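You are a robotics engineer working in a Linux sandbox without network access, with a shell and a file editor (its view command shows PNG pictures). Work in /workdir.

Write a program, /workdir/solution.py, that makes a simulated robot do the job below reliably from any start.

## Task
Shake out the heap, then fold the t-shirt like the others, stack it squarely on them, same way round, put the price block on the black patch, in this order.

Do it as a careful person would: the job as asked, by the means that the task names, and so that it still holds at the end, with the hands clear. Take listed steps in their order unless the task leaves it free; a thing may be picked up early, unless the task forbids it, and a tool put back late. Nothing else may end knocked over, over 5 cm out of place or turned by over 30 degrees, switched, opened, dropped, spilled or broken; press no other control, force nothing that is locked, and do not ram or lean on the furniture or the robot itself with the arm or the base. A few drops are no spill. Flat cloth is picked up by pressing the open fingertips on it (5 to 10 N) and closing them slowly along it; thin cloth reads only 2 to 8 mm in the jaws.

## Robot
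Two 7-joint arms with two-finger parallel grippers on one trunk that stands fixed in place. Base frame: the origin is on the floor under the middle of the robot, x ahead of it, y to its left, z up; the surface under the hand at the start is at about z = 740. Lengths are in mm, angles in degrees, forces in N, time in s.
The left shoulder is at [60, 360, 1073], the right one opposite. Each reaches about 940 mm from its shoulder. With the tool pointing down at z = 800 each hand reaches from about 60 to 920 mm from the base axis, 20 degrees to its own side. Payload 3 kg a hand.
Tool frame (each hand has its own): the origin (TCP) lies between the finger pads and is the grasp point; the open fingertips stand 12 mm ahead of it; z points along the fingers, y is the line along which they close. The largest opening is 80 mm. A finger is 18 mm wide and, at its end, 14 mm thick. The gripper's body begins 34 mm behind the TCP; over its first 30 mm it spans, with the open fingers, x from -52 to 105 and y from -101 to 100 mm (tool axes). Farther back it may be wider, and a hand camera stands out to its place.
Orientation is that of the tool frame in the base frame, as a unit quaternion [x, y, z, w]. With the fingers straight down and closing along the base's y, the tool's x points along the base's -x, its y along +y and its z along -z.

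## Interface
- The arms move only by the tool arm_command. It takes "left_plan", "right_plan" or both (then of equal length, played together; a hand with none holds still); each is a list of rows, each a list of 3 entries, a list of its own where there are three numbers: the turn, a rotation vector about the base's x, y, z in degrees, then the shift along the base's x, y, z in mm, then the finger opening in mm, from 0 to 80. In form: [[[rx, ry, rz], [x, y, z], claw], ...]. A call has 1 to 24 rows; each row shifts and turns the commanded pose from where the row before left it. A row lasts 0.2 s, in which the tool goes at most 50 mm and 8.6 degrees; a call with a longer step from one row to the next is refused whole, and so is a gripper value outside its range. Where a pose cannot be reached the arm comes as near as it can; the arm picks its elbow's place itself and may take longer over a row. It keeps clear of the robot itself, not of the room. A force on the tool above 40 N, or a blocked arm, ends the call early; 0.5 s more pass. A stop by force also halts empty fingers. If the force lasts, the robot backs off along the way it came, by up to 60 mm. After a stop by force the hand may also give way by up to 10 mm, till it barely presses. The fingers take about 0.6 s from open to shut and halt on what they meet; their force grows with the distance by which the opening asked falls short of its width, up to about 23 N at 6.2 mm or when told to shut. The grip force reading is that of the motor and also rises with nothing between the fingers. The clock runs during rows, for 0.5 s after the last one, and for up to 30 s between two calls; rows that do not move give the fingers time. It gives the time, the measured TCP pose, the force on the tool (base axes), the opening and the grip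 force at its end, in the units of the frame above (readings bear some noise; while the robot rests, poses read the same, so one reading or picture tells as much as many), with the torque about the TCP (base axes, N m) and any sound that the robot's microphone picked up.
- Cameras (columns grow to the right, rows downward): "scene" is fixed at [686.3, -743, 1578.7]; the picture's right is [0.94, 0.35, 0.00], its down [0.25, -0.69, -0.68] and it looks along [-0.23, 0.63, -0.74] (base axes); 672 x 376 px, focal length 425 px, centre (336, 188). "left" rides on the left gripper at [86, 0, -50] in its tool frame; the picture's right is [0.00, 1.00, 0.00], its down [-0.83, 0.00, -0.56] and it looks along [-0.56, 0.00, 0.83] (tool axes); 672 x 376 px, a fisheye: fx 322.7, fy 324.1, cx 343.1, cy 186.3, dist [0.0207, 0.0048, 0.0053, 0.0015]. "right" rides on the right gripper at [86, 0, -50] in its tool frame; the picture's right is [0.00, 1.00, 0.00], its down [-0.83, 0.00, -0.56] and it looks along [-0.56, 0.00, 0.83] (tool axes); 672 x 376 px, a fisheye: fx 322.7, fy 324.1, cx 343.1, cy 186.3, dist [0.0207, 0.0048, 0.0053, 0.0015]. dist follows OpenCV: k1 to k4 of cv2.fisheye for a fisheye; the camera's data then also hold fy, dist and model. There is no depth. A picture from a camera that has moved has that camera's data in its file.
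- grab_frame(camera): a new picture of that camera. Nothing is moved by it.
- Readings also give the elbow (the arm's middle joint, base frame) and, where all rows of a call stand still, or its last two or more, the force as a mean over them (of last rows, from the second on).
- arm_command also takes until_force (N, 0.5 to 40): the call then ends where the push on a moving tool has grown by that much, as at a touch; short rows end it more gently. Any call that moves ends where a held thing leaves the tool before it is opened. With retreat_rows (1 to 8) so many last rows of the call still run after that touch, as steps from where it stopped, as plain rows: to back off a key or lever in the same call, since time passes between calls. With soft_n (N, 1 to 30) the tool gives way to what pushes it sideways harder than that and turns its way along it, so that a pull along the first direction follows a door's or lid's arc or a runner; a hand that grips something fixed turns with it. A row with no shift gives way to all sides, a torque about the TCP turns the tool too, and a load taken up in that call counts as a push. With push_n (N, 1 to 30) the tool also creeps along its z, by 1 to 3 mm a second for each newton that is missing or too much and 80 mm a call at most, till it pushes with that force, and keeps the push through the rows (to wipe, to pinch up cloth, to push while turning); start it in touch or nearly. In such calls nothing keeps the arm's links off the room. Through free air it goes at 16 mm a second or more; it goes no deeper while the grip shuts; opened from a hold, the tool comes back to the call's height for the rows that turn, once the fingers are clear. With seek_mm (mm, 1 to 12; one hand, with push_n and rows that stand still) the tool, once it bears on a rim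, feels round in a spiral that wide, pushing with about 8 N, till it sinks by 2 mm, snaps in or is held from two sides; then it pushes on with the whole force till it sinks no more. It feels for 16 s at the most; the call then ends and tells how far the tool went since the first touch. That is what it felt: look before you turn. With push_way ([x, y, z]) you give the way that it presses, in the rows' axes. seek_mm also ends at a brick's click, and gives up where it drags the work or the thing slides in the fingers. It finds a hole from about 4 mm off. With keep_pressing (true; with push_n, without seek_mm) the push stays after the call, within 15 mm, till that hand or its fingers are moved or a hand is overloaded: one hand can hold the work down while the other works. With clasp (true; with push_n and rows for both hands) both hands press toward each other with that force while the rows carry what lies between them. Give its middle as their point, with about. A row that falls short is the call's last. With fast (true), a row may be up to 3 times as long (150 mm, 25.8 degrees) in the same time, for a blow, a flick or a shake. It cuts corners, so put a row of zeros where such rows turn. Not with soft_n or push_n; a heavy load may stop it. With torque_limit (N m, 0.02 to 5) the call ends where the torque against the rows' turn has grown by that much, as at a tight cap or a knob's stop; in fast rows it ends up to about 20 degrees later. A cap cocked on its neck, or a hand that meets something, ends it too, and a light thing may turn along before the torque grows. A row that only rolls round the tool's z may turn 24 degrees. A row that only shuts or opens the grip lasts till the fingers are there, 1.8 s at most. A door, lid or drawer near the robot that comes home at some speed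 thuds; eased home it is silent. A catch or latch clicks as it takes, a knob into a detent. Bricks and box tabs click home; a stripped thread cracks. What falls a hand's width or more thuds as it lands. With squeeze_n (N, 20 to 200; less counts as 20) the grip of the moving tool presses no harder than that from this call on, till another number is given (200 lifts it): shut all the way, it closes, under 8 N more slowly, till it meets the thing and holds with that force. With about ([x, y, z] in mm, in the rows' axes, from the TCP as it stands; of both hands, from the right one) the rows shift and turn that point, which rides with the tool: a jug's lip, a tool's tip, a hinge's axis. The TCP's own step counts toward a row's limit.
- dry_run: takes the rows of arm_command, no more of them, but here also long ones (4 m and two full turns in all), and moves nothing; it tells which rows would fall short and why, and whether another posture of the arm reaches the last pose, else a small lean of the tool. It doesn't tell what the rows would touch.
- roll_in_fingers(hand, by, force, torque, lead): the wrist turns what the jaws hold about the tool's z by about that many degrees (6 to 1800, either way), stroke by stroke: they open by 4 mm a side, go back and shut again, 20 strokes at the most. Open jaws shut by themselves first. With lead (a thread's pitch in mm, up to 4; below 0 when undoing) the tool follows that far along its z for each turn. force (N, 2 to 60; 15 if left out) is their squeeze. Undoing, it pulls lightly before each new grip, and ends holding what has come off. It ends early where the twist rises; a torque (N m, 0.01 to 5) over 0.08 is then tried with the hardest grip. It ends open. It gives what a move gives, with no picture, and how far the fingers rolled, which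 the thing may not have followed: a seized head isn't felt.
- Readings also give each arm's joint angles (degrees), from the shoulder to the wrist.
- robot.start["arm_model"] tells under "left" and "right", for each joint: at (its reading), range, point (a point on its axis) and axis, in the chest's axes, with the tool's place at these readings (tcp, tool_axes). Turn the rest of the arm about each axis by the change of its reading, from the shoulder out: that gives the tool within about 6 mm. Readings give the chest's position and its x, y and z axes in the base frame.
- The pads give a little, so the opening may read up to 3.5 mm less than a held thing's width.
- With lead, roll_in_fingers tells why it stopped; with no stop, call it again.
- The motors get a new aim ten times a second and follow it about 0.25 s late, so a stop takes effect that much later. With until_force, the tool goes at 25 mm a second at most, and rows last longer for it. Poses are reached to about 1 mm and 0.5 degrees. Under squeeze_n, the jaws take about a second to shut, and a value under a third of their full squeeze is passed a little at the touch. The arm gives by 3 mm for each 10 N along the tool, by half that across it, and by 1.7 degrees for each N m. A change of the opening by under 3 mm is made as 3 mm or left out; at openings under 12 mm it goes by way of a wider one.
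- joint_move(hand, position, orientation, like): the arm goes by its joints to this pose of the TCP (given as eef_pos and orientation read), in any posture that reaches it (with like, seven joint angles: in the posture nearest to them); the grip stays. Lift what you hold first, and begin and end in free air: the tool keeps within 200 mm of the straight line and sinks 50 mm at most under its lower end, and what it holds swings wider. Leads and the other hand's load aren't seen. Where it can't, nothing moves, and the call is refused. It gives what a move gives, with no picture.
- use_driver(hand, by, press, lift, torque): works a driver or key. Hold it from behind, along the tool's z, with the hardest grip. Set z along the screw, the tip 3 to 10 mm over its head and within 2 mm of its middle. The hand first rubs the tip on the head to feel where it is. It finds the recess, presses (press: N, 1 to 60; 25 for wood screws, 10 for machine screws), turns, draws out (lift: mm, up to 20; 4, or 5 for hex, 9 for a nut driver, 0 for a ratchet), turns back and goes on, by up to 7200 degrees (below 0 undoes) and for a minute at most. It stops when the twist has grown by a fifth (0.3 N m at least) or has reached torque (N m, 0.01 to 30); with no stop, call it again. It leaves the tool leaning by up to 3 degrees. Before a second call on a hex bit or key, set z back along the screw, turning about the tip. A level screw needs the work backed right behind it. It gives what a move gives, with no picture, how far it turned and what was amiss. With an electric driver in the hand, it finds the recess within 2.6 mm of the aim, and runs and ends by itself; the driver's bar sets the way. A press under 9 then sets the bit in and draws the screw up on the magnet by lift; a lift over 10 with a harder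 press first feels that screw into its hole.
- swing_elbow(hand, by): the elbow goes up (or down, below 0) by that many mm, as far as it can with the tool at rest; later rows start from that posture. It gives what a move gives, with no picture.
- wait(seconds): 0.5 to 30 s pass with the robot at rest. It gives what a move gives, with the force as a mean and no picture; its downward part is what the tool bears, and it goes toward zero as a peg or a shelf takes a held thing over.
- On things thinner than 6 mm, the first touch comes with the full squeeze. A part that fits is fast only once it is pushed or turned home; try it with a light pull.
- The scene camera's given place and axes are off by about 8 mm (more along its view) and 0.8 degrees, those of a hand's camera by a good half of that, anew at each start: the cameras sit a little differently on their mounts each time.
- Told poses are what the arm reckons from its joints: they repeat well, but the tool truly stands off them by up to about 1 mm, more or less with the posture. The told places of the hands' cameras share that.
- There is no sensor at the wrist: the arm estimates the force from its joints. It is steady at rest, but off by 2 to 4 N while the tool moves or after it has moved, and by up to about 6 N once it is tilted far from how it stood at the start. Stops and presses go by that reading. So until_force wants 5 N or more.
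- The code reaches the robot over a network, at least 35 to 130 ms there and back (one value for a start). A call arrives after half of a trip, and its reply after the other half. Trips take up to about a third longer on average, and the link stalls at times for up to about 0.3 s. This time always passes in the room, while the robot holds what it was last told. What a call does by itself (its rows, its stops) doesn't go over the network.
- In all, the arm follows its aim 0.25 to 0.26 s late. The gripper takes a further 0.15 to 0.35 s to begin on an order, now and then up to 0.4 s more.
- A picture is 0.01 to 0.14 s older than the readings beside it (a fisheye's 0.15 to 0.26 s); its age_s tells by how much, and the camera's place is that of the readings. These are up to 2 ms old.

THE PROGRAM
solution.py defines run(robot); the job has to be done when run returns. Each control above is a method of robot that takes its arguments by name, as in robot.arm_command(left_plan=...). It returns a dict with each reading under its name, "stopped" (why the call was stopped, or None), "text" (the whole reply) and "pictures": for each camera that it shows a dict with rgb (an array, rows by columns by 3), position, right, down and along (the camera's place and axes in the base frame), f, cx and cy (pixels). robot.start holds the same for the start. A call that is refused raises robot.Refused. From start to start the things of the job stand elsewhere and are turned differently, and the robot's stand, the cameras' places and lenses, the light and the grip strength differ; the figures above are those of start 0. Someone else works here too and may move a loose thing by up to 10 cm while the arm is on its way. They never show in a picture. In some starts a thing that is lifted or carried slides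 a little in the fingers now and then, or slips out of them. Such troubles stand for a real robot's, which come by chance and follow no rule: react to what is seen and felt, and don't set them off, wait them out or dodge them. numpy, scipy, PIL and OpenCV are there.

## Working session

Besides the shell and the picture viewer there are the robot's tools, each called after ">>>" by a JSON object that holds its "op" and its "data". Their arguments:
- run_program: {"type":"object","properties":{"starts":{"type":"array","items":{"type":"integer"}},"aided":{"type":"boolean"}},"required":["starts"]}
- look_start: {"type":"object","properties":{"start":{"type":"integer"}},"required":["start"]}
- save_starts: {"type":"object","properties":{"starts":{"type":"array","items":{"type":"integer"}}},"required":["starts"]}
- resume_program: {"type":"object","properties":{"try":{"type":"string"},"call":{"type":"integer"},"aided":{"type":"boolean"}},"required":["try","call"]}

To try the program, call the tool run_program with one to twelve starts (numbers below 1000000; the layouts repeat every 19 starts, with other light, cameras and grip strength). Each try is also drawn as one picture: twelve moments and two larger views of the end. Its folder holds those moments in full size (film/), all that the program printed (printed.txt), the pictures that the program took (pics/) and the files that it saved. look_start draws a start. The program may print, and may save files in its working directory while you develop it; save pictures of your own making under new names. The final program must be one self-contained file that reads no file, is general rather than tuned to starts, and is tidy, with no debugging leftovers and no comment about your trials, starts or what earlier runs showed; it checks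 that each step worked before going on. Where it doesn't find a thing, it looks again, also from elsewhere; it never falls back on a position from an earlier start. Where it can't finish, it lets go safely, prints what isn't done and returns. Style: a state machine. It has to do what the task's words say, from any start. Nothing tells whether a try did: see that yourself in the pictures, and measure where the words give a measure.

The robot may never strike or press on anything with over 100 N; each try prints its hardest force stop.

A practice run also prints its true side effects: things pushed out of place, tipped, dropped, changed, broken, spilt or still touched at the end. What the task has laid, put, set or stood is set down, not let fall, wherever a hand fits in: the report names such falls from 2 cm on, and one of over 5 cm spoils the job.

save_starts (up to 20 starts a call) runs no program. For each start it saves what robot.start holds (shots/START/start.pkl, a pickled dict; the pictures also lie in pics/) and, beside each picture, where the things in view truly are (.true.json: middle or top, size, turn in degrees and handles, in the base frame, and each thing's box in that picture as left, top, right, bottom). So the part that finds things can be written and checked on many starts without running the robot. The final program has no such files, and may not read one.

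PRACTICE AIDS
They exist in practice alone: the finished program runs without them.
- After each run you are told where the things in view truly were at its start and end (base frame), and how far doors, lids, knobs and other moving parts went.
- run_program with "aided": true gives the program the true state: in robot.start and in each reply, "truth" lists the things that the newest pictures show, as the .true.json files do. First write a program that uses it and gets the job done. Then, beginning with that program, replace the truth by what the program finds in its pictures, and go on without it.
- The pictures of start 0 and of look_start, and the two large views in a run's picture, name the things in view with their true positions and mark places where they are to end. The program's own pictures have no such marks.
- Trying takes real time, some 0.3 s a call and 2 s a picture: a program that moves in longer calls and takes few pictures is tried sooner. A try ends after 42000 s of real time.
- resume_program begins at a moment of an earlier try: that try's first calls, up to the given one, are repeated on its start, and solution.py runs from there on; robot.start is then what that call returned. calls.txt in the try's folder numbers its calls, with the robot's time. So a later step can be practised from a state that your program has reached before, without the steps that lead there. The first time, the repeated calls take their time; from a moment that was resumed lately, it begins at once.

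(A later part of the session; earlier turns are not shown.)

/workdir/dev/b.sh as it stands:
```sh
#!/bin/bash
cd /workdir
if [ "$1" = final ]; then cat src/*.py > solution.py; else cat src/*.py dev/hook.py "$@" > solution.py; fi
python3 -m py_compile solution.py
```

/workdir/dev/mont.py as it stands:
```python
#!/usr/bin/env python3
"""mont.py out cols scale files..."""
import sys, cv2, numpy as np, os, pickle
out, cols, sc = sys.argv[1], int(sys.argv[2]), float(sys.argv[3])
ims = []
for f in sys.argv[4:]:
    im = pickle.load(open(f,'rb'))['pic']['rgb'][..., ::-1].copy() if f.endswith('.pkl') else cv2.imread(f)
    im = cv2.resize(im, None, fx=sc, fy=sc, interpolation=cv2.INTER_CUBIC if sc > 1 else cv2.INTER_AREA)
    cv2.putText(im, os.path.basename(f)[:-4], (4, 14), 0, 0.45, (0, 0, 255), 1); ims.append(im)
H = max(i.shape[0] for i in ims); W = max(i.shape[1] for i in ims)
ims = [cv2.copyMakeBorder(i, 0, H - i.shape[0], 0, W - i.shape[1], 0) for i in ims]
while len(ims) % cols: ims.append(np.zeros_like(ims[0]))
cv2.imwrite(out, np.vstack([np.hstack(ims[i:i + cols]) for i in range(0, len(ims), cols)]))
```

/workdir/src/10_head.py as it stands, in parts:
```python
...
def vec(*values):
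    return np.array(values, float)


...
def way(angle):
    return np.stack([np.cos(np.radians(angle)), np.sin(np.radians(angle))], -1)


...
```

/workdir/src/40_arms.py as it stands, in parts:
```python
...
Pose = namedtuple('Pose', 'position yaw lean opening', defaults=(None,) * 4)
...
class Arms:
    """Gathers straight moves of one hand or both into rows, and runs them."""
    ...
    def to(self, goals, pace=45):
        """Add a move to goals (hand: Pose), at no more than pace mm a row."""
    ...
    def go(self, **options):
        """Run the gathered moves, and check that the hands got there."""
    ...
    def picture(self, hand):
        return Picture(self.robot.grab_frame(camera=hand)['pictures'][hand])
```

>>> {"op": "run_program", "data": {"starts": [0,2,8,3], "aided": true}}

```text
start 0: the program ran to its end; ended at 143 s after 96 calls; force stops 1, the hardest at 40 N; side effects: stall board is still touched; picture: runs/027_start0/film.png
truly, at the start (base frame, mm): green t-shirt middle [748.0, 158.0, 775.0], its own corners (two of the hem, then the upper outer ends) [[649.0, 172.0, 742.0], [728.0, 127.0, 741.0], [791.0, 66.0, 741.0], [750.0, 262.0, 741.0]], the middle of its top edge [853.0, 161.0, 748.0], 23% lying open; price block middle [343.0, -235.0, 755.0], turned -92.0 degrees; black patch top [413.0, -412.0, 754.0], turned -90.0 degrees; folded green t-shirt middle [578.0, -417.0, 782.0], turned -89.0 degrees; pine display board middle [533.0, -413.0, 747.0], turned -90.0 degrees; folded green t-shirt middle [584.0, -411.0, 762.0], turned -92.0 degrees
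truly, at the end (base frame, mm): green t-shirt middle [567.0, -24.0, 754.0], its own corners (two of the hem, then the upper outer ends) [[484.0, 49.0, 747.0], [500.0, -51.0, 755.0], [565.0, 0.0, 753.0], [559.0, -51.0, 757.0]], the middle of its top edge [474.0, -33.0, 742.0], 27% lying open; price block middle [343.0, -235.0, 755.0], turned -92.0 degrees; black patch top [413.0, -412.0, 754.0], turned -90.0 degrees; pine display board middle [533.0, -413.0, 747.0], turned -90.0 degrees; folded green t-shirt middle [578.0, -417.0, 782.0], turned -89.0 degrees; folded green t-shirt middle [584.0, -411.0, 762.0], turned -92.0 degrees
CRASH Trouble('stopped in row 3 (right hand): the force on the tool passed its limit at 40 N (the readings are from after the stop); the commanded pose is n

start 2: the program ran to its end; ended at 134 s after 87 calls; force stops 1, the hardest at 40 N; side effects: stall board is still touched; picture: runs/027_start2/film.png
truly, at the start (base frame, mm): green t-shirt middle [664.0, 80.0, 775.0], its own corners (two of the hem, then the upper outer ends) [[580.0, 27.0, 742.0], [669.0, 44.0, 741.0], [756.0, 38.0, 741.0], [599.0, 161.0, 741.0]], the middle of its top edge [743.0, 150.0, 748.0], 23% lying open; price block middle [315.0, -329.0, 755.0], turned -98.0 degrees; black patch top [337.0, -526.0, 754.0], turned -98.0 degrees; folded green t-shirt middle [499.0, -553.0, 782.0], turned -97.0 degrees; pine display board middle [455.0, -543.0, 747.0], turned -98.0 degrees; folded green t-shirt middle [504.0, -549.0, 762.0], turned -99.0 degrees
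truly, at the end (base frame, mm): green t-shirt middle [523.0, -112.0, 754.0], its own corners (two of the hem, then the upper outer ends) [[472.0, -100.0, 751.0], [445.0, -166.0, 749.0], [516.0, -81.0, 756.0], [507.0, -146.0, 755.0]], the middle of its top edge [429.0, -130.0, 742.0], 26% lying open; price block middle [315.0, -329.0, 755.0], turned -98.0 degrees; black patch top [337.0, -526.0, 754.0], turned -98.0 degrees; pine display board middle [455.0, -543.0, 747.0], turned -98.0 degrees; folded green t-shirt middle [499.0, -553.0, 782.0], turned -97.0 degrees; folded green t-shirt middle [504.0, -549.0, 762.0], turned -99.0 degrees
CRASH Trouble('stopped in row 3 (right hand): the force on the tool passed its limit at 40 N (the readings are from after the stop); the commanded pose is n

start 8: the program ran to its end; ended at 230 s after 155 calls; force stops 1, the hardest at 70 N; side effects: tee is still touched; picture: runs/027_start8/film.png
truly, at the start (base frame, mm): green t-shirt middle [678.0, 419.0, 775.0], its own corners (two of the hem, then the upper outer ends) [[634.0, 330.0, 742.0], [701.0, 391.0, 741.0], [779.0, 432.0, 741.0], [580.0, 454.0, 741.0]], the middle of its top edge [708.0, 520.0, 748.0], 23% lying open; price block middle [631.0, -215.0, 755.0], turned -20.0 degrees; black patch top [800.0, -281.0, 754.0], turned -54.0 degrees; pine display board middle [897.0, -211.0, 747.0], turned -54.0 degrees; folded green t-shirt middle [936.0, -188.0, 782.0], turned -53.0 degrees; folded green t-shirt middle [937.0, -182.0, 762.0], turned -56.0 degrees
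truly, at the end (base frame, mm): green t-shirt middle [586.0, 185.0, 1027.0], its own corners (two of the hem, then the upper outer ends) [[469.0, 37.0, 1108.0], [565.0, 192.0, 932.0], [673.0, 389.0, 1120.0], [537.0, 67.0, 875.0]], the middle of its top edge [643.0, 267.0, 930.0], 19% lying open; price block middle [631.0, -215.0, 755.0], turned -20.0 degrees; black patch top [800.0, -281.0, 754.0], turned -54.0 degrees
CRASH Trouble('stopped in row 2 (left hand): the force on the tool passed its limit at 70 N (the readings are from after the stop); the commanded pose is no

start 3: the program ran to its end; ended at 43 s after 29 calls; force stops 0; side effects: tee is still touched; picture: runs/027_start3/film.png
truly, at the start (base frame, mm): green t-shirt middle [660.0, 389.0, 775.0], its own corners (two of the hem, then the upper outer ends) [[617.0, 299.0, 742.0], [683.0, 362.0, 741.0], [760.0, 403.0, 741.0], [562.0, 423.0, 741.0]], the middle of its top edge [689.0, 490.0, 748.0], 23% lying open; price block middle [616.0, -195.0, 755.0], turned -60.0 degrees; black patch top [835.0, -304.0, 754.0], turned -35.0 degrees
truly, at the end (base frame, mm): green t-shirt middle [601.0, 216.0, 1005.0], its own corners (two of the hem, then the upper outer ends) [[667.0, 341.0, 825.0], [538.0, 103.0, 821.0], [502.0, 50.0, 1125.0], [697.0, 385.0, 1103.0]], the middle of its top edge [574.0, 219.0, 1037.0], 20% lying open; price block middle [616.0, -195.0, 755.0], turned -60.0 degrees; black patch top [835.0, -304.0, 754.0], turned -35.0 degrees
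CRASH Trouble('stopped in row 2 (left hand): the arm was blocked; the commanded pose is now the measured one')
```

```bash
cd /workdir; for r in runs/027_*; do echo $r; grep -E "^(==|[A-Z]{4})|DRY|>>|Error|Trouble" $r/log.txt | cut -c1-260; done
```

```text
runs/027_start0
== survey (after call 0)
== choose_corner (after call 11)
== shake_out (after call 14)
== check_spread (after call 31)
SPREAD [678. -16.] -176 0.753 (array([503., -26.]), -177, 284) print 852 margin 62
== lay_flat (after call 34)
== check_spread (after call 44)
SPREAD [648. -12.] -1 0.889 (array([811., -16.]), 1, 288) print 0 margin -6
== fold_sleeves (after call 47)
== fold_sides (after call 59)
STRIP [(-160, 71, -92), (-112, 74, -95), (-64, 75, -93), (-16, 77, -88), (32, 78, -85), (80, 107, -114), (128, 127, -134), (176, -99, 99)] -190 161
== fold_sides (after call 68)
STRIP [(-160, 77, -86), (-112, 80, -93), (-64, 79, -91), (-16, 79, -88), (32, 78, -87), (80, 81, -108), (128, 93, -134), (176, 44, -63)] -187 172
== fold_sides (after call 77)
STRIP [(-160, 71, -90), (-112, 74, -97), (-64, 75, -95), (-16, 75, -94), (32, 76, -93), (80, 85, -93), (128, 95, -92), (176, 44, -71)] -189 173
== fold_half (after call 80)
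== fetch_board (after call 86)
PACKET [559. -21.] 1 178 194 fill 0.89
      >> stopped in row 3 (right hand): the force on the tool passed its limit at 40 N (the readings are from after the stop); the commanded pose is now the measured one
    raise Trouble(self.reading['stopped'])
<run_path>.Trouble: stopped in row 3 (right hand): the force on the tool passed its limit at 40 N (the readings are from after the stop); the commanded pose is now the measured one
runs/027_start2
== survey (after call 0)
== choose_corner (after call 11)
== shake_out (after call 14)
== check_spread (after call 31)
SPREAD [602. -61.] -91 0.719 (array([466., -91.]), -177, 286) print 0 margin -61
== lay_flat (after call 34)
== check_spread (after call 44)
SPREAD [596. -99.] 4 0.908 (array([772., -85.]), 2, 294) print 0 margin 21
== fold_sleeves (after call 47)
== fold_sides (after call 59)
STRIP [(-160, 63, -104), (-112, 69, -105), (-64, 68, -102), (-16, 72, -100), (32, 75, -99), (80, 87, -105), (128, 136, -108), (176, 85, -119)] -193 171
== fold_sides (after call 68)
STRIP [(-160, 64, -100), (-112, 71, -103), (-64, 73, -100), (-16, 78, -98), (32, 85, -96), (80, 90, -95), (128, 92, -94), (176, 87, -91)] -191 201
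== fold_half (after call 71)
== fetch_board (after call 77)
PACKET [ 515. -113.] 4 187 193 fill 0.87
      >> stopped in row 3 (right hand): the force on the tool passed its limit at 40 N (the readings are from after the stop); the commanded pose is now the measured one
    raise Trouble(self.reading['stopped'])
<run_path>.Trouble: stopped in row 3 (right hand): the force on the tool passed its limit at 40 N (the readings are from after the stop); the commanded pose is now the measured one
runs/027_start3
== survey (after call 0)
== choose_corner (after call 11)
== shake_out (after call 14)
      >> the left wrist leant on something, up to 50 N
      >> stopped in row 2 (left hand): the arm was blocked; the commanded pose is now the measured one
    raise Trouble(self.reading['stopped'])
<run_path>.Trouble: stopped in row 2 (left hand): the arm was blocked; the commanded pose is now the measured one
runs/027_start8
== survey (after call 0)
== choose_corner (after call 11)
== shake_out (after call 14)
== check_spread (after call 33)
SPREAD [665. 186.] -123 0.572 None print 0 margin 78
== choose_corner (after call 39)
== shake_out (after call 45)
== check_spread (after call 62)
SPREAD [637. 181.] 70 0.651 (array([508., 207.]), -196, 273) print 0 margin -174
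== lay_flat (after call 68)
== check_spread (after call 78)
SPREAD [651. 204.] -29 0.858 (array([782., 131.]), -27, 289) print 3556 margin 4
== shake_out (after call 84)
== check_spread (after call 101)
SPREAD [655. 191.] 71 0.63 None print 0 margin -194
== choose_corner (after call 107)
== shake_out (after call 116)
== check_spread (after call 133)
SPREAD [665. 161.] 80 0.587 None print 0 margin -181
== choose_corner (after call 139)
== shake_out (after call 142)
      >> the left wrist leant on something, up to 58 N
      >> stopped in row 2 (left hand): the force on the tool passed its limit at 70 N (the readings are from after the stop); the commanded pose is now the measured one
    raise Trouble(self.reading['stopped'])
<run_path>.Trouble: stopped in row 2 (left hand): the force on the tool passed its limit at 70 N (the readings are from after the stop); the commanded pose is now the measured one
```

```bash
cd /workdir; grep -B6 -m1 "stopped in" runs/027_start0/log.txt | cut -c1-250; grep -B5 -m1 "leant" runs/027_start3/log.txt | cut -c1-250; grep -B3 -m1 "leant" runs/027_start8/log.txt | cut -c1-250; grep -A3 -E "down|press" runs/020_start0/log.txt | grep "^#" | head -4 | cut -d'|' -f1,3 | cut -c1-150; ls runs/027_start3/film | tail -4; python3 dev/mont.py /tmp/z.png 2 0.8 $(ls runs/027_start3/film/* | tail -2) $(ls runs/027_start8/film/* | tail -2)
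```

```text
#89 pic 13_fetch_board right 791.0 0.27 [[484, 49, 747], [500, -51, 755], [565, 0, 753], [559, -51, 757], [474, -33, 742]]
PACKET [559. -21.] 1 178 194 fill 0.89
#91 [841s 138] fetch_board/see_board/search/look |l [478,389,1019] Fz1.0 w80.0 q[-14,-19,10,146,4,52,-3] Ey340 |r [484,-415,1037] Fz-2.5 w79.8 q[-9,-2,2,124,0,85,0] Ey-369
#92 pic 14_fetch_board right 791.0 0.27 [[484, 49, 747], [500, -51, 755], [565, 0, 753], [559, -51, 757], [474, -33, 742]]
#94 [844s 141] fetch_board/slide_board |l [479,389,1020] Fz0.5 w80.0 q[-14,-19,10,147,4,52,-3] Ey340 |r [414,-414,771] Fz-1.7 w79.8 q[-11,15,2,161,-2,4,-7] Ey-389
#96 [845s 142] fetch_board/slide_board |r [414,-414,766] Fz-1.3 w79.8 q[-10,16,1,161,-2,3,-7] Ey-389
      >> stopped in row 3 (right hand): the force on the tool passed its limit at 40 N (the readings are from after the stop); the commanded pose is now the measured one
#22 [196s 33] shake_out |r [553,97,1013] Fz-0.1 w80.0 q[35,42,13,63,-8,97,4] Ey-189
#23 pic 07_shake_out right 792.0 0.42 [[679, 282, 742], [494, 211, 741], [578, 80, 760], [753, 440, 775], [642, 259, 788]]
#25 [250s 38] shake_out/pinch_edge/pinch |r [587,87,758] Fz5.7 w3.4 q[42,50,-2,93,3,34,86] Ey-166
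#27 [284s 42] shake_out/shake_and_lay |l [698,390,1102] Fz0.4 w2.5 q[5,15,-9,94,2,71,-89] Ey358 |r [500,51,1098] Fz0.1 w3.4 q[46,8,-3,104,0,68,96] Ey-271
#29 [300s 43] shake_out/shake_and_lay |l [696,388,1116] Fz-2.8 w2.5 q[5,15,-9,92,2,74,-89] Ey358 |r [503,50,1125] Fz2.9 w3.4 q[45,8,-2,101,0,71,96] Ey-274
      >> the left wrist leant on something, up to 50 N
#151 [1553s 227] shake_out/pinch_edge/pinch |r [552,81,757] Fz7.5 w7.4 q[87,65,-53,96,68,52,28] Ey-56
#153 [1576s 229] shake_out/shake_and_lay |l [675,393,1101] Fz-1.1 w2.2 q[25,12,-31,100,7,70,-83] Ey340 |r [504,26,1098] Fz0.5 w3.4 q[114,38,-89,104,39,79,37] Ey-146
#155 [1586s 230] shake_out/shake_and_lay |l [674,389,1139] Fz0.5 w2.2 q[25,11,-31,96,6,74,-82] Ey342 |r [503,27,1126] Fz-0.9 w3.4 q[114,36,-90,101,37,81,39] Ey-155
      >> the left wrist leant on something, up to 58 N
#3 [5s sim 5.7] down | r [407.7, -413.2, 767.4] F[-0.5, -1.4, -2.1] w80.0 g0.1 E[225, -378, 1354] q[-6, 16, -1, 162, 8, 2, -14]
#4 [7s sim 7.2] press | r [407.5, -413.1, 766.3] F[-3.6, -1.2, 12.7] w80.0 g0.0 E[226, -378, 1354] q[-6, 16, -1, 162, 8, 2, -14]
#5 [13s sim 10.6] drag | r [454.9, -294.2, 766.4] F[2.2, -4.2, 11.0] w79.6 g0.1 E[236, -307, 1343] q[20, 20, -6, 153, 16, 7, 18]
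#6 [15s sim 12.9]  | r [561.4, -332.4, 1036.3] F[-0.2, -1.0, -1.2] w80.0 g0.1 E[175, -347, 1378] q[23, 7, -23, 114, 9, 81, 16]
08_30s.png
09_38s.png
10_38s.png
11_43s.png
```

View /tmp/z.png

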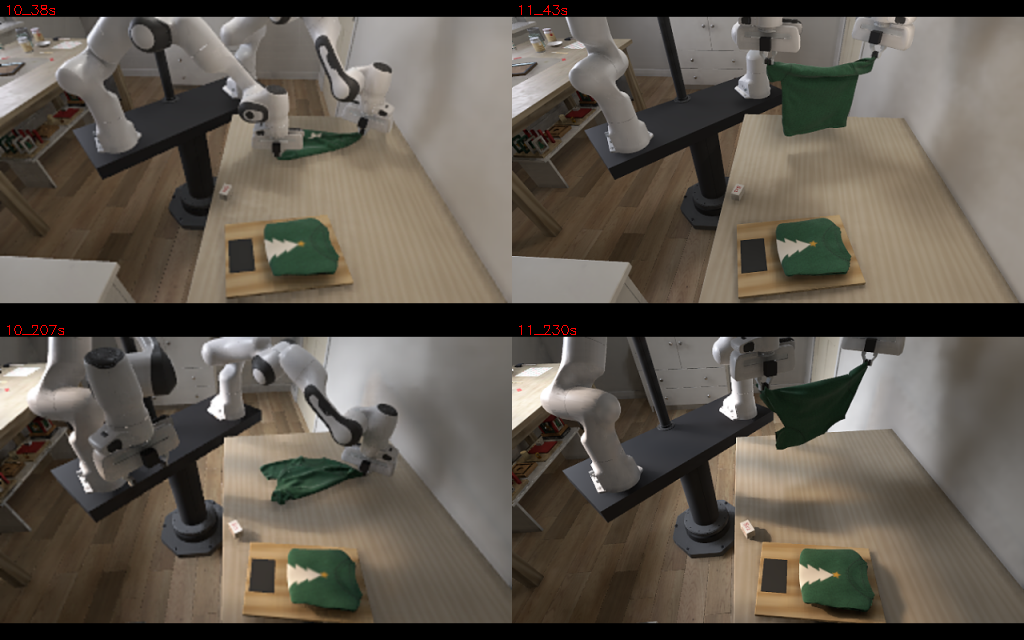

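```bash
cd /workdir
cat > dev/x1.py <<'EOF'

def main(robot):
    A = Arms(robot)
    for p, y in (((520, 150, 1120), 45), ((620, -100, 1120), 45), ((520, 150, 1000), 45)):
        A.to({LEFT: Pose(vec(*p), y, way(y) * 60, 80), RIGHT: Pose(vec(400, -400, 1000))}).go(); A.picture(LEFT)
EOF
dev/b.sh dev/x1.py
```

```text
(no output)
```

>>> {"op": "run_program", "data": {"starts": [3], "aided": true}}

```text
start 3: the program ran to its end; ended at 8 s after 9 calls; force stops 0; side effects: none; picture: runs/028_start3/film.png
truly, at the start (base frame, mm): green t-shirt middle [660.0, 389.0, 775.0], its own corners (two of the hem, then the upper outer ends) [[617.0, 299.0, 742.0], [683.0, 362.0, 741.0], [760.0, 403.0, 741.0], [562.0, 423.0, 741.0]], the middle of its top edge [689.0, 490.0, 748.0], 23% lying open; price block middle [616.0, -195.0, 755.0], turned -60.0 degrees; black patch top [835.0, -304.0, 754.0], turned -35.0 degrees
truly, at the end (base frame, mm): green t-shirt middle [660.0, 389.0, 775.0], its own corners (two of the hem, then the upper outer ends) [[617.0, 299.0, 742.0], [683.0, 362.0, 741.0], [760.0, 403.0, 741.0], [562.0, 423.0, 741.0]], the middle of its top edge [689.0, 490.0, 748.0], 23% lying open; price block middle [616.0, -195.0, 755.0], turned -60.0 degrees; black patch top [835.0, -304.0, 754.0], turned -35.0 degrees
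```

```bash
cd /workdir; grep -E "DRY|>>|Error" runs/028_start3/log.txt | cut -c1-250; ls runs/028_start3; python3 dev/mont.py /tmp/z.png 2 1 runs/028_start3/v_*
```

```text
calls.txt
film
film.png
log.txt
pics
printed.txt
solution.py
v_01_.pkl
v_02_.pkl
v_03_.pkl
```

View /tmp/z.png

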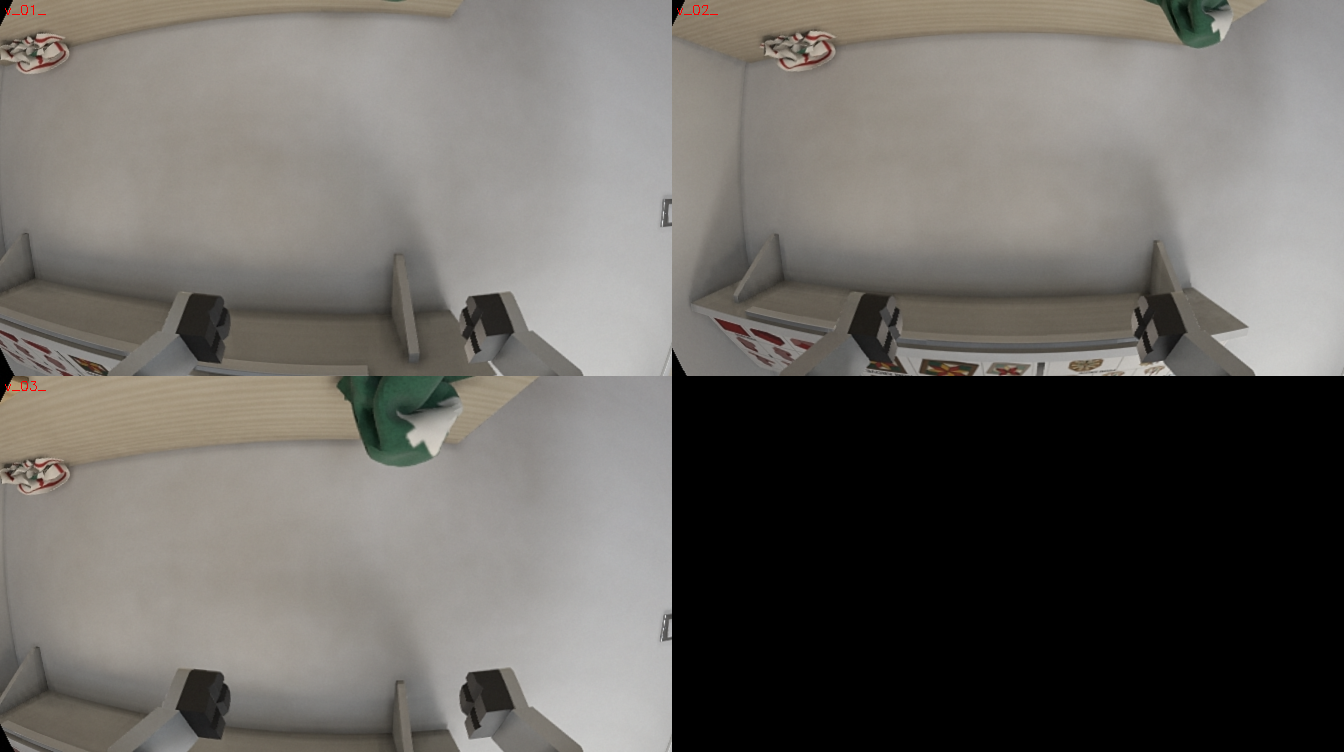

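```bash
cd /workdir; ls; ls src dev; wc -l src/*
```

```text
__pycache__
dev
pics
runs
shots
solution.py
src
start0
dev:
b.sh
base.py
e1.py
e10.py
e11.py
e12.py
e13.py
e14.py
e15.py
e16.py
e17.py
e18.py
e19.py
e2.py
e20.py
e3.py
e4.py
e5.py
e6.py
e7.py
e8.py
e9.py
fold.py
full.py
geo.py
hook.py
kin.py
layouts.pkl
lib.py
mk.sh
mont.py
runner.py
survey.py
unfold.py
x1.py
zoom.py

src:
10_head.py
20_vision.py
30_plan.py
40_arms.py
50_job.py
  132 src/10_head.py
  208 src/20_vision.py
   93 src/30_plan.py
  115 src/40_arms.py
  386 src/50_job.py
  934 total
```

```bash
cd /workdir; cat src/10_head.py src/20_vision.py
```

```text
"""Shake out a t-shirt, fold it, stack it on the pile and put the price block on its patch.

The shirt is spread face down with its hem away from the robot, its sides are folded in and its
hem is brought up to the collar. Both hands then lift it by the fold and lay it, front up, on the
pile. Only one arm reaches the pile where it stands, so its board is slid between the arms for
that step and slid home again. Lengths are in mm, angles in degrees, all in the base frame.
"""
import math
from collections import namedtuple

import cv2
import numpy as np
from scipy import ndimage as ndi
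from scipy.spatial.transform import Rotation

HANDS = LEFT, RIGHT = 'left', 'right'
OTHER = {LEFT: RIGHT, RIGHT: LEFT}
SIDE = {LEFT: 1, RIGHT: -1}
SHOULDER = {LEFT: np.array([60., 360., 1073.]), RIGHT: np.array([60., -360., 1073.])}
CAMERA_IN_TOOL = (86, 0, -50)
CAMERA_PITCH = 34

TABLE_Z = 740
BOARD_Z = 754
BLOCK_TOP_Z = 770
PILE_Z = 793

# Rectangles are (back, front, half width) in the frame of their thing.
PATCH = (-35, 35, 50)
BOARD = (-45, 285, 110)             # in the frame of the patch
PILE_ON_BOARD = 165
BLOCK = (-25, 25, 15)
FOLDED = (-100, 100, 90)

# The spread shirt, from its middle: (toward the hem, to the side).
_HALF_SHIRT = np.array([(195, 0), (195, 142), (-37, 142), (-29, 178), (-95, 210), (-153, 128),
                        (-195, 50), (-182, 28), (-179, 0)], float)
SHIRT = np.vstack([_HALF_SHIRT, _HALF_SHIRT[::-1] * (1, -1)])


class Trouble(Exception):
    """A step could not be carried out."""


# ---------------------------------------------------------------- geometry

def vec(*values):
    return np.array(values, float)


def at(point, z):
    return vec(point[0], point[1], z)


def norm(v):
    return np.linalg.norm(v, axis=-1)


def unit(v):
    return v / (norm(v) + 1e-9)


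def way(angle):
    return np.stack([np.cos(np.radians(angle)), np.sin(np.radians(angle))], -1)


def heading(v):
    return math.degrees(math.atan2(v[1], v[0]))


def wrap(angle, period=360):
    return (angle + period / 2) % period - period / 2


class Frame:
    """A place and a heading on the table, or an array of them; coordinates are (ahead, left)."""

    def __init__(self, origin, angle):
        self.origin, self.angle = np.array(origin, float), angle
        self.ahead, self.left = way(angle), way(angle + 90)

    def __getitem__(self, index):
        return Frame(self.origin[index], self.angle[index])

    def point(self, ahead, left=0):
        return self.origin + np.multiply(ahead, self.ahead) + np.multiply(left, self.left)

    def points(self, local):
        return self.point(local[..., :1], local[..., 1:])

    def local(self, points):
        d = points - self.origin
        return np.stack([(d * self.ahead).sum(-1), (d * self.left).sum(-1)], -1)

    def moved(self, ahead=0, left=0, turn=0):
        return Frame(self.point(ahead, left), self.angle + turn)

    def corners(self, rect):
        return [self.point(a, side * rect[2]) for a in rect[:2] for side in (1, -1)]

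    def distance(self, rect, points):
        """How far points lie outside a rectangle of this frame; below 0 inside it."""
        p = self.local(points)
        a = np.abs(p[..., 0] - (rect[0] + rect[1]) / 2) - (rect[1] - rect[0]) / 2
        b = np.abs(p[..., 1]) - rect[2]
        return np.hypot(a.clip(0), b.clip(0)) + np.maximum(a, b).clip(None, 0)


def bounding_frame(points, near_angle):
    """The smallest rectangle round points: its frame, its length and its width."""
    centre, _, angle = cv2.minAreaRect(points.astype('f4'))
    frame = Frame(centre, near_angle + wrap(angle - near_angle, 90))
    return (frame, *np.ptp(frame.local(points), axis=0))


def span(hand, point):
    """Level distance from a hand's shoulder."""
    return norm(point[..., :2] - SHOULDER[hand][:2])


def bearing(hand, point):
    return heading(point[:2] - SHOULDER[hand][:2])


def nearer_hand(point):
    return min(HANDS, key=lambda hand: span(hand, point))


def jaw_yaw(direction, near):
    """The yaw nearest to near at which the jaws close along a direction."""
    return near + wrap(heading(direction) - 90 - near, 180)


# ---------------------------------------------------------------- vision

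class Picture:
    """A hand camera's picture as lightness, greenness and yellowness against the table top."""

    def __init__(self, data):
        self.data = data
        self.position = np.array(data['position'], float)
        red, green, blue = cv2.split(np.log(cv2.GaussianBlur(data['rgb'].astype('f4'), (0, 0), .8) + 4))
        tones = np.dstack([green, green - red, green - blue])
        middle = tones[60:260, 120:550].reshape(-1, 3)
        self.tones = (tones - np.median(middle[middle[:, 1] < .12], axis=0)).astype('f4')
        self.clear = np.zeros(green.shape, 'f4')
        self.clear[3:270, 25:-25] = self.clear[270:-3, 250:440] = 1     # free of the open fingers

    def project(self, points):
        data = self.data
        x, y, z = ((points - self.position) @ data[axis] for axis in ('right', 'down', 'along'))
        radius = np.hypot(x, y) + 1e-9
        angle = np.arctan2(radius, z)
        scale = angle * np.polyval([*data['dist'][::-1], 1], angle ** 2) / radius
        column = np.where(angle < 1.1, data['cx'] + data['f'] * scale * x, -9)
        return column.astype('f4'), (data['cy'] + data['fy'] * scale * y).astype('f4')


class TopView:
    """What a picture shows of the level plane at height z, as a map."""

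    def __init__(self, picture, centre, z, half=360, step=2):
        self.picture, self.centre, self.step = picture, np.array(centre[:2], float), step
        self.size = int(2 * half / step)
        offsets = (self.size / 2 - np.arange(self.size)) * step
        self.xy = self.centre + np.dstack(np.meshgrid(offsets, offsets, indexing='ij'))
        columns, rows = picture.project(np.dstack([self.xy, np.full(self.xy.shape[:2], z)]))
        self.seen = cv2.remap(picture.clear, columns, rows, cv2.INTER_LINEAR) > .99
        self.light, self.green, self.yellow = cv2.split(cv2.remap(picture.tones, columns, rows, cv2.INTER_LINEAR))

    def pixels(self, points):
        return (self.size / 2 - (points - self.centre) / self.step)[..., ::-1]

    def draw(self, outline):
        image = np.zeros((self.size, self.size), 'u1')
        cv2.fillPoly(image, [np.round(self.pixels(outline) * 16).astype('i4')], 1, shift=4)
        return image > 0

    def share(self, mask, frame, ahead, left):
        """The share of a rectangle, given by two ranges in a frame, that the mask covers."""
        grid = np.dstack(np.meshgrid(np.arange(*ahead, 4.), np.arange(*left, 4.)))
        index = np.round(self.pixels(frame.points(grid))).astype(int).clip(0, self.size - 1)
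        return mask[index[..., 1], index[..., 0]].mean()

    def blobs(self, mask, least_area):
        labels, count = ndi.label(mask)
        areas = np.bincount(labels.ravel()) * self.step ** 2
        return [labels == i for i in range(1, count + 1) if areas[i] >= least_area]


class Cloth:
    """The outline of the largest green shirt in a part of a top view, and its white print."""

    def __init__(self, view, within=True):
        self.view = view
        green = ndi.binary_opening((view.green > .25) & view.seen & within, np.ones((2, 2)))
        if green.sum() * view.step ** 2 < 4000:
            raise Trouble('no shirt in view')
        labels, _ = ndi.label(ndi.binary_dilation(green, iterations=8 // view.step))
        green &= labels == np.argmax(np.bincount(labels[green]))
        near = ndi.distance_transform_edt(~green) * view.step < 50
        hull = ndi.binary_fill_holes(ndi.distance_transform_edt(near) * view.step > 49)
        ring = near & ~ndi.binary_dilation(hull, iterations=12 // view.step) & view.seen
        pale = (view.yellow < min(0, np.median(view.yellow[ring])) - .04) | (view.light > np.median(view.light[ring]) + .25)
        pale &= view.light > np.median(view.light[green]) + .5
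        self.print = ndi.binary_opening(hull & ~green & pale, iterations=2)
        self.mask = ndi.binary_fill_holes(ndi.binary_closing(green | self.print, iterations=2))
        self.points = view.xy[self.mask]
        self.centre = self.points.mean(0)
        self.whole = view.seen[ndi.binary_dilation(self.mask, iterations=3)].all()

    def share(self, frame, ahead, left):
        return self.view.share(self.mask, frame, ahead, left)

    def inward(self, point):
        return unit(self.points[norm(self.points - point) < 40].mean(0) - point)

    def tip(self, direction):
        return self.points[np.argmax(self.points @ direction)]

    def corners(self, widest=.4):
        """Corners of the outline, each with the share of a disc round it that is cloth."""
        radius = 30 // self.view.step
        disc = (np.hypot(*np.mgrid[-radius:radius + 1, -radius:radius + 1]) <= radius).astype('f4')
        filled = cv2.filter2D(self.mask.astype('f4'), -1, disc / disc.sum())
        filled[~self.mask | ndi.binary_erosion(self.mask)] = 1
        found = []
        while filled.min() < widest:
            point = self.view.xy[np.unravel_index(np.argmin(filled), filled.shape)]
            found.append((point, float(filled.min())))
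            filled[norm(self.view.xy - point) < 35] = 1
        return found

    def edges(self, shortest, longest):
        """Pairs of corners, each as a frame in its middle that heads out of the cloth, and its width."""
        corners = [point for point, _ in self.corners()]
        return [(Frame((p + q) / 2, heading(q - p) - 90), norm(q - p))
                for p in corners for q in corners if shortest < norm(q - p) < longest]

    def cuff_corners(self):
        return [frame.point(0, side * width / 2) for frame, width in self.edges(58, 95) for side in (1, -1)
                if self.share(frame, (-30, -8), (8 - width / 2, width / 2 - 8)) > .95
                and self.share(frame, (10, 25), (-width / 2, width / 2)) < .05]

    def hem(self):
        """The hem's frame and width, if it lies free with both its corners."""
        def fit(edge):
            frame, half = edge[0], edge[1] / 2
            outside = (((12, 40), (-half, half)), ((-120, 0), (half + 14, half + 40)), ((-120, 0), (-half - 40, -half - 14)))
            return self.share(frame, (-150, -10), (10 - half, half - 10)) * np.prod([1 - self.share(frame, *o) for o in outside])
        best = max(self.edges(250, 315), key=fit, default=None)
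        return best if best and fit(best) > .75 else None

    def fit_shirt(self):
        """The frame in which the outline of a spread shirt fits best, and how well (0 to 1)."""
        def overlap(pose):
            drawn = self.view.draw(Frame(pose[:2], pose[2]).points(SHIRT))
            return (drawn & self.mask).sum() / (drawn | self.mask).sum()
        pose = max((vec(*self.centre, angle) for angle in range(-180, 180, 10)), key=overlap)
        steps = np.vstack([np.zeros(3), np.diag([1, 1, .4]), -np.diag([1, 1, .4])])
        for size in (8, 4, 2, 1):
            while True:
                better = max(pose + size * steps, key=overlap)
                if np.array_equal(better, pose):
                    break
                pose = better
        return Frame(pose[:2], pose[2]), overlap(pose)


def find_board(picture, near, half=360):
    """The frame of the black patch, heading toward the pile, or None."""
    view = TopView(picture, near, BOARD_Z, half)
    dark = ndi.binary_opening(view.seen & (view.light < -.45) & (np.abs(view.green) < .22) & (view.yellow < 0), iterations=2)
    for blob in view.blobs(dark, 4500):
        frame, length, width = bounding_frame(view.xy[blob], 0)
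        if length > width:
            frame, length, width = frame.moved(turn=90), width, length
        if abs(length - 70) > 14 or abs(width - 100) > 14 or blob.sum() * view.step ** 2 < .85 * length * width:
            continue
        for frame in (frame, frame.moved(turn=180)):
            if view.share(view.green > .25, frame, (100, 230), (-80, 80)) > .3:
                return Frame(view.xy[blob].mean(0), wrap(frame.angle))
    return None


def find_block(picture, near, half=360):
    """The frame of the price block, a small white thing with red writing on bare wood, or None."""
    view = TopView(picture, near, BLOCK_TOP_Z, half, step=1.5)
    wood = cv2.resize(ndi.median_filter(view.yellow[::8, ::8], 11), view.yellow.shape)
    white = ndi.binary_opening(view.seen & (view.yellow < wood - .045), iterations=3)
    for blob in view.blobs(ndi.binary_fill_holes(white), 1100):
        if blob.sum() * view.step ** 2 > 3600:
            continue
        ring = ndi.binary_dilation(blob, iterations=7) & ~ndi.binary_dilation(blob, iterations=2)
        writing = view.xy[ndi.binary_erosion(blob) & (view.green < np.percentile(view.green[blob], 75) - .11)]
        if (not view.seen[ring].all() or np.percentile(np.abs(view.green[ring] - np.median(view.green[ring])), 80) > .05
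                or np.percentile(view.light[blob], 80) < np.median(view.light[ring]) + .08
                or not 60 < len(writing) * view.step ** 2 < 800):
            continue
        frame, length, width = bounding_frame(view.xy[blob], heading(np.linalg.eigh(np.cov(writing.T))[1][:, 1]))
        if 42 < length < 75 and 24 < width < 62:
            top_only = length < 54 and width < 34
            return frame if top_only else Frame(writing.mean(0), frame.angle)
    return None


def find_table(pictures, inside):
    """The straight edges of the table top round some points on it, as (outward normal, offset)."""
    centre = inside.mean(0)
    views = [TopView(picture, centre, TABLE_Z, 800, 4) for picture in pictures]
    seen = [(ndi.binary_erosion(view.seen, iterations=3) & (view.xy[..., 0] > 195)).astype('f4') for view in views]
    slopes = []
    for view in views:
        tones = cv2.GaussianBlur(np.dstack([view.light, 2 * (view.yellow - view.green)]), (0, 0), 1)
        slopes.append(np.dstack([np.gradient(tones, axis=0), np.gradient(tones, axis=1)]))
    offsets = np.arange(-760, 760, 4.)
    grid = np.dstack(np.meshgrid(offsets, np.arange(-420, 420, 12.), indexing='ij'))

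    def sides(angle):
        """The clearest edge on each of four sides. An edge shows in every picture that sees its place."""
        found = []
        for frame in (Frame(centre, angle), Frame(centre, angle + 90)):
            where, normal = cv2.split(views[0].pixels(frame.points(grid)).astype('f4')), frame.ahead
            steps = []
            for slope, valid in zip(slopes, seen):
                slope = cv2.remap(slope, *where, cv2.INTER_LINEAR)
                step = norm(cv2.blur(slope[..., :2] * normal[0] + slope[..., 2:] * normal[1], (5, 1)))
                steps.append(np.where(cv2.remap(valid, *where, cv2.INTER_NEAREST) > 0, ndi.maximum_filter1d(step, 3, axis=0), np.inf))
            strength = (np.nan_to_num(np.min(steps, 0), posinf=0) - .015).clip(0, .05).mean(1)
            for side in (1, -1):
                beyond = np.where(side * offsets > (side * frame.local(inside)[:, 0]).max(), strength, 0)
                found.append((beyond.max(), side * normal, side * (offsets[np.argmax(beyond)] + centre @ normal)))
        return found

    def clearness(angle):
        return sum(sorted(side[0] for side in sides(angle))[-2:])
    angle = max(np.arange(0, 90, 3.), key=clearness)
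    angle = max(angle + np.arange(-2, 3), key=clearness)
    return [(normal, offset) for strength, normal, offset in sides(angle) if strength > .024]
```

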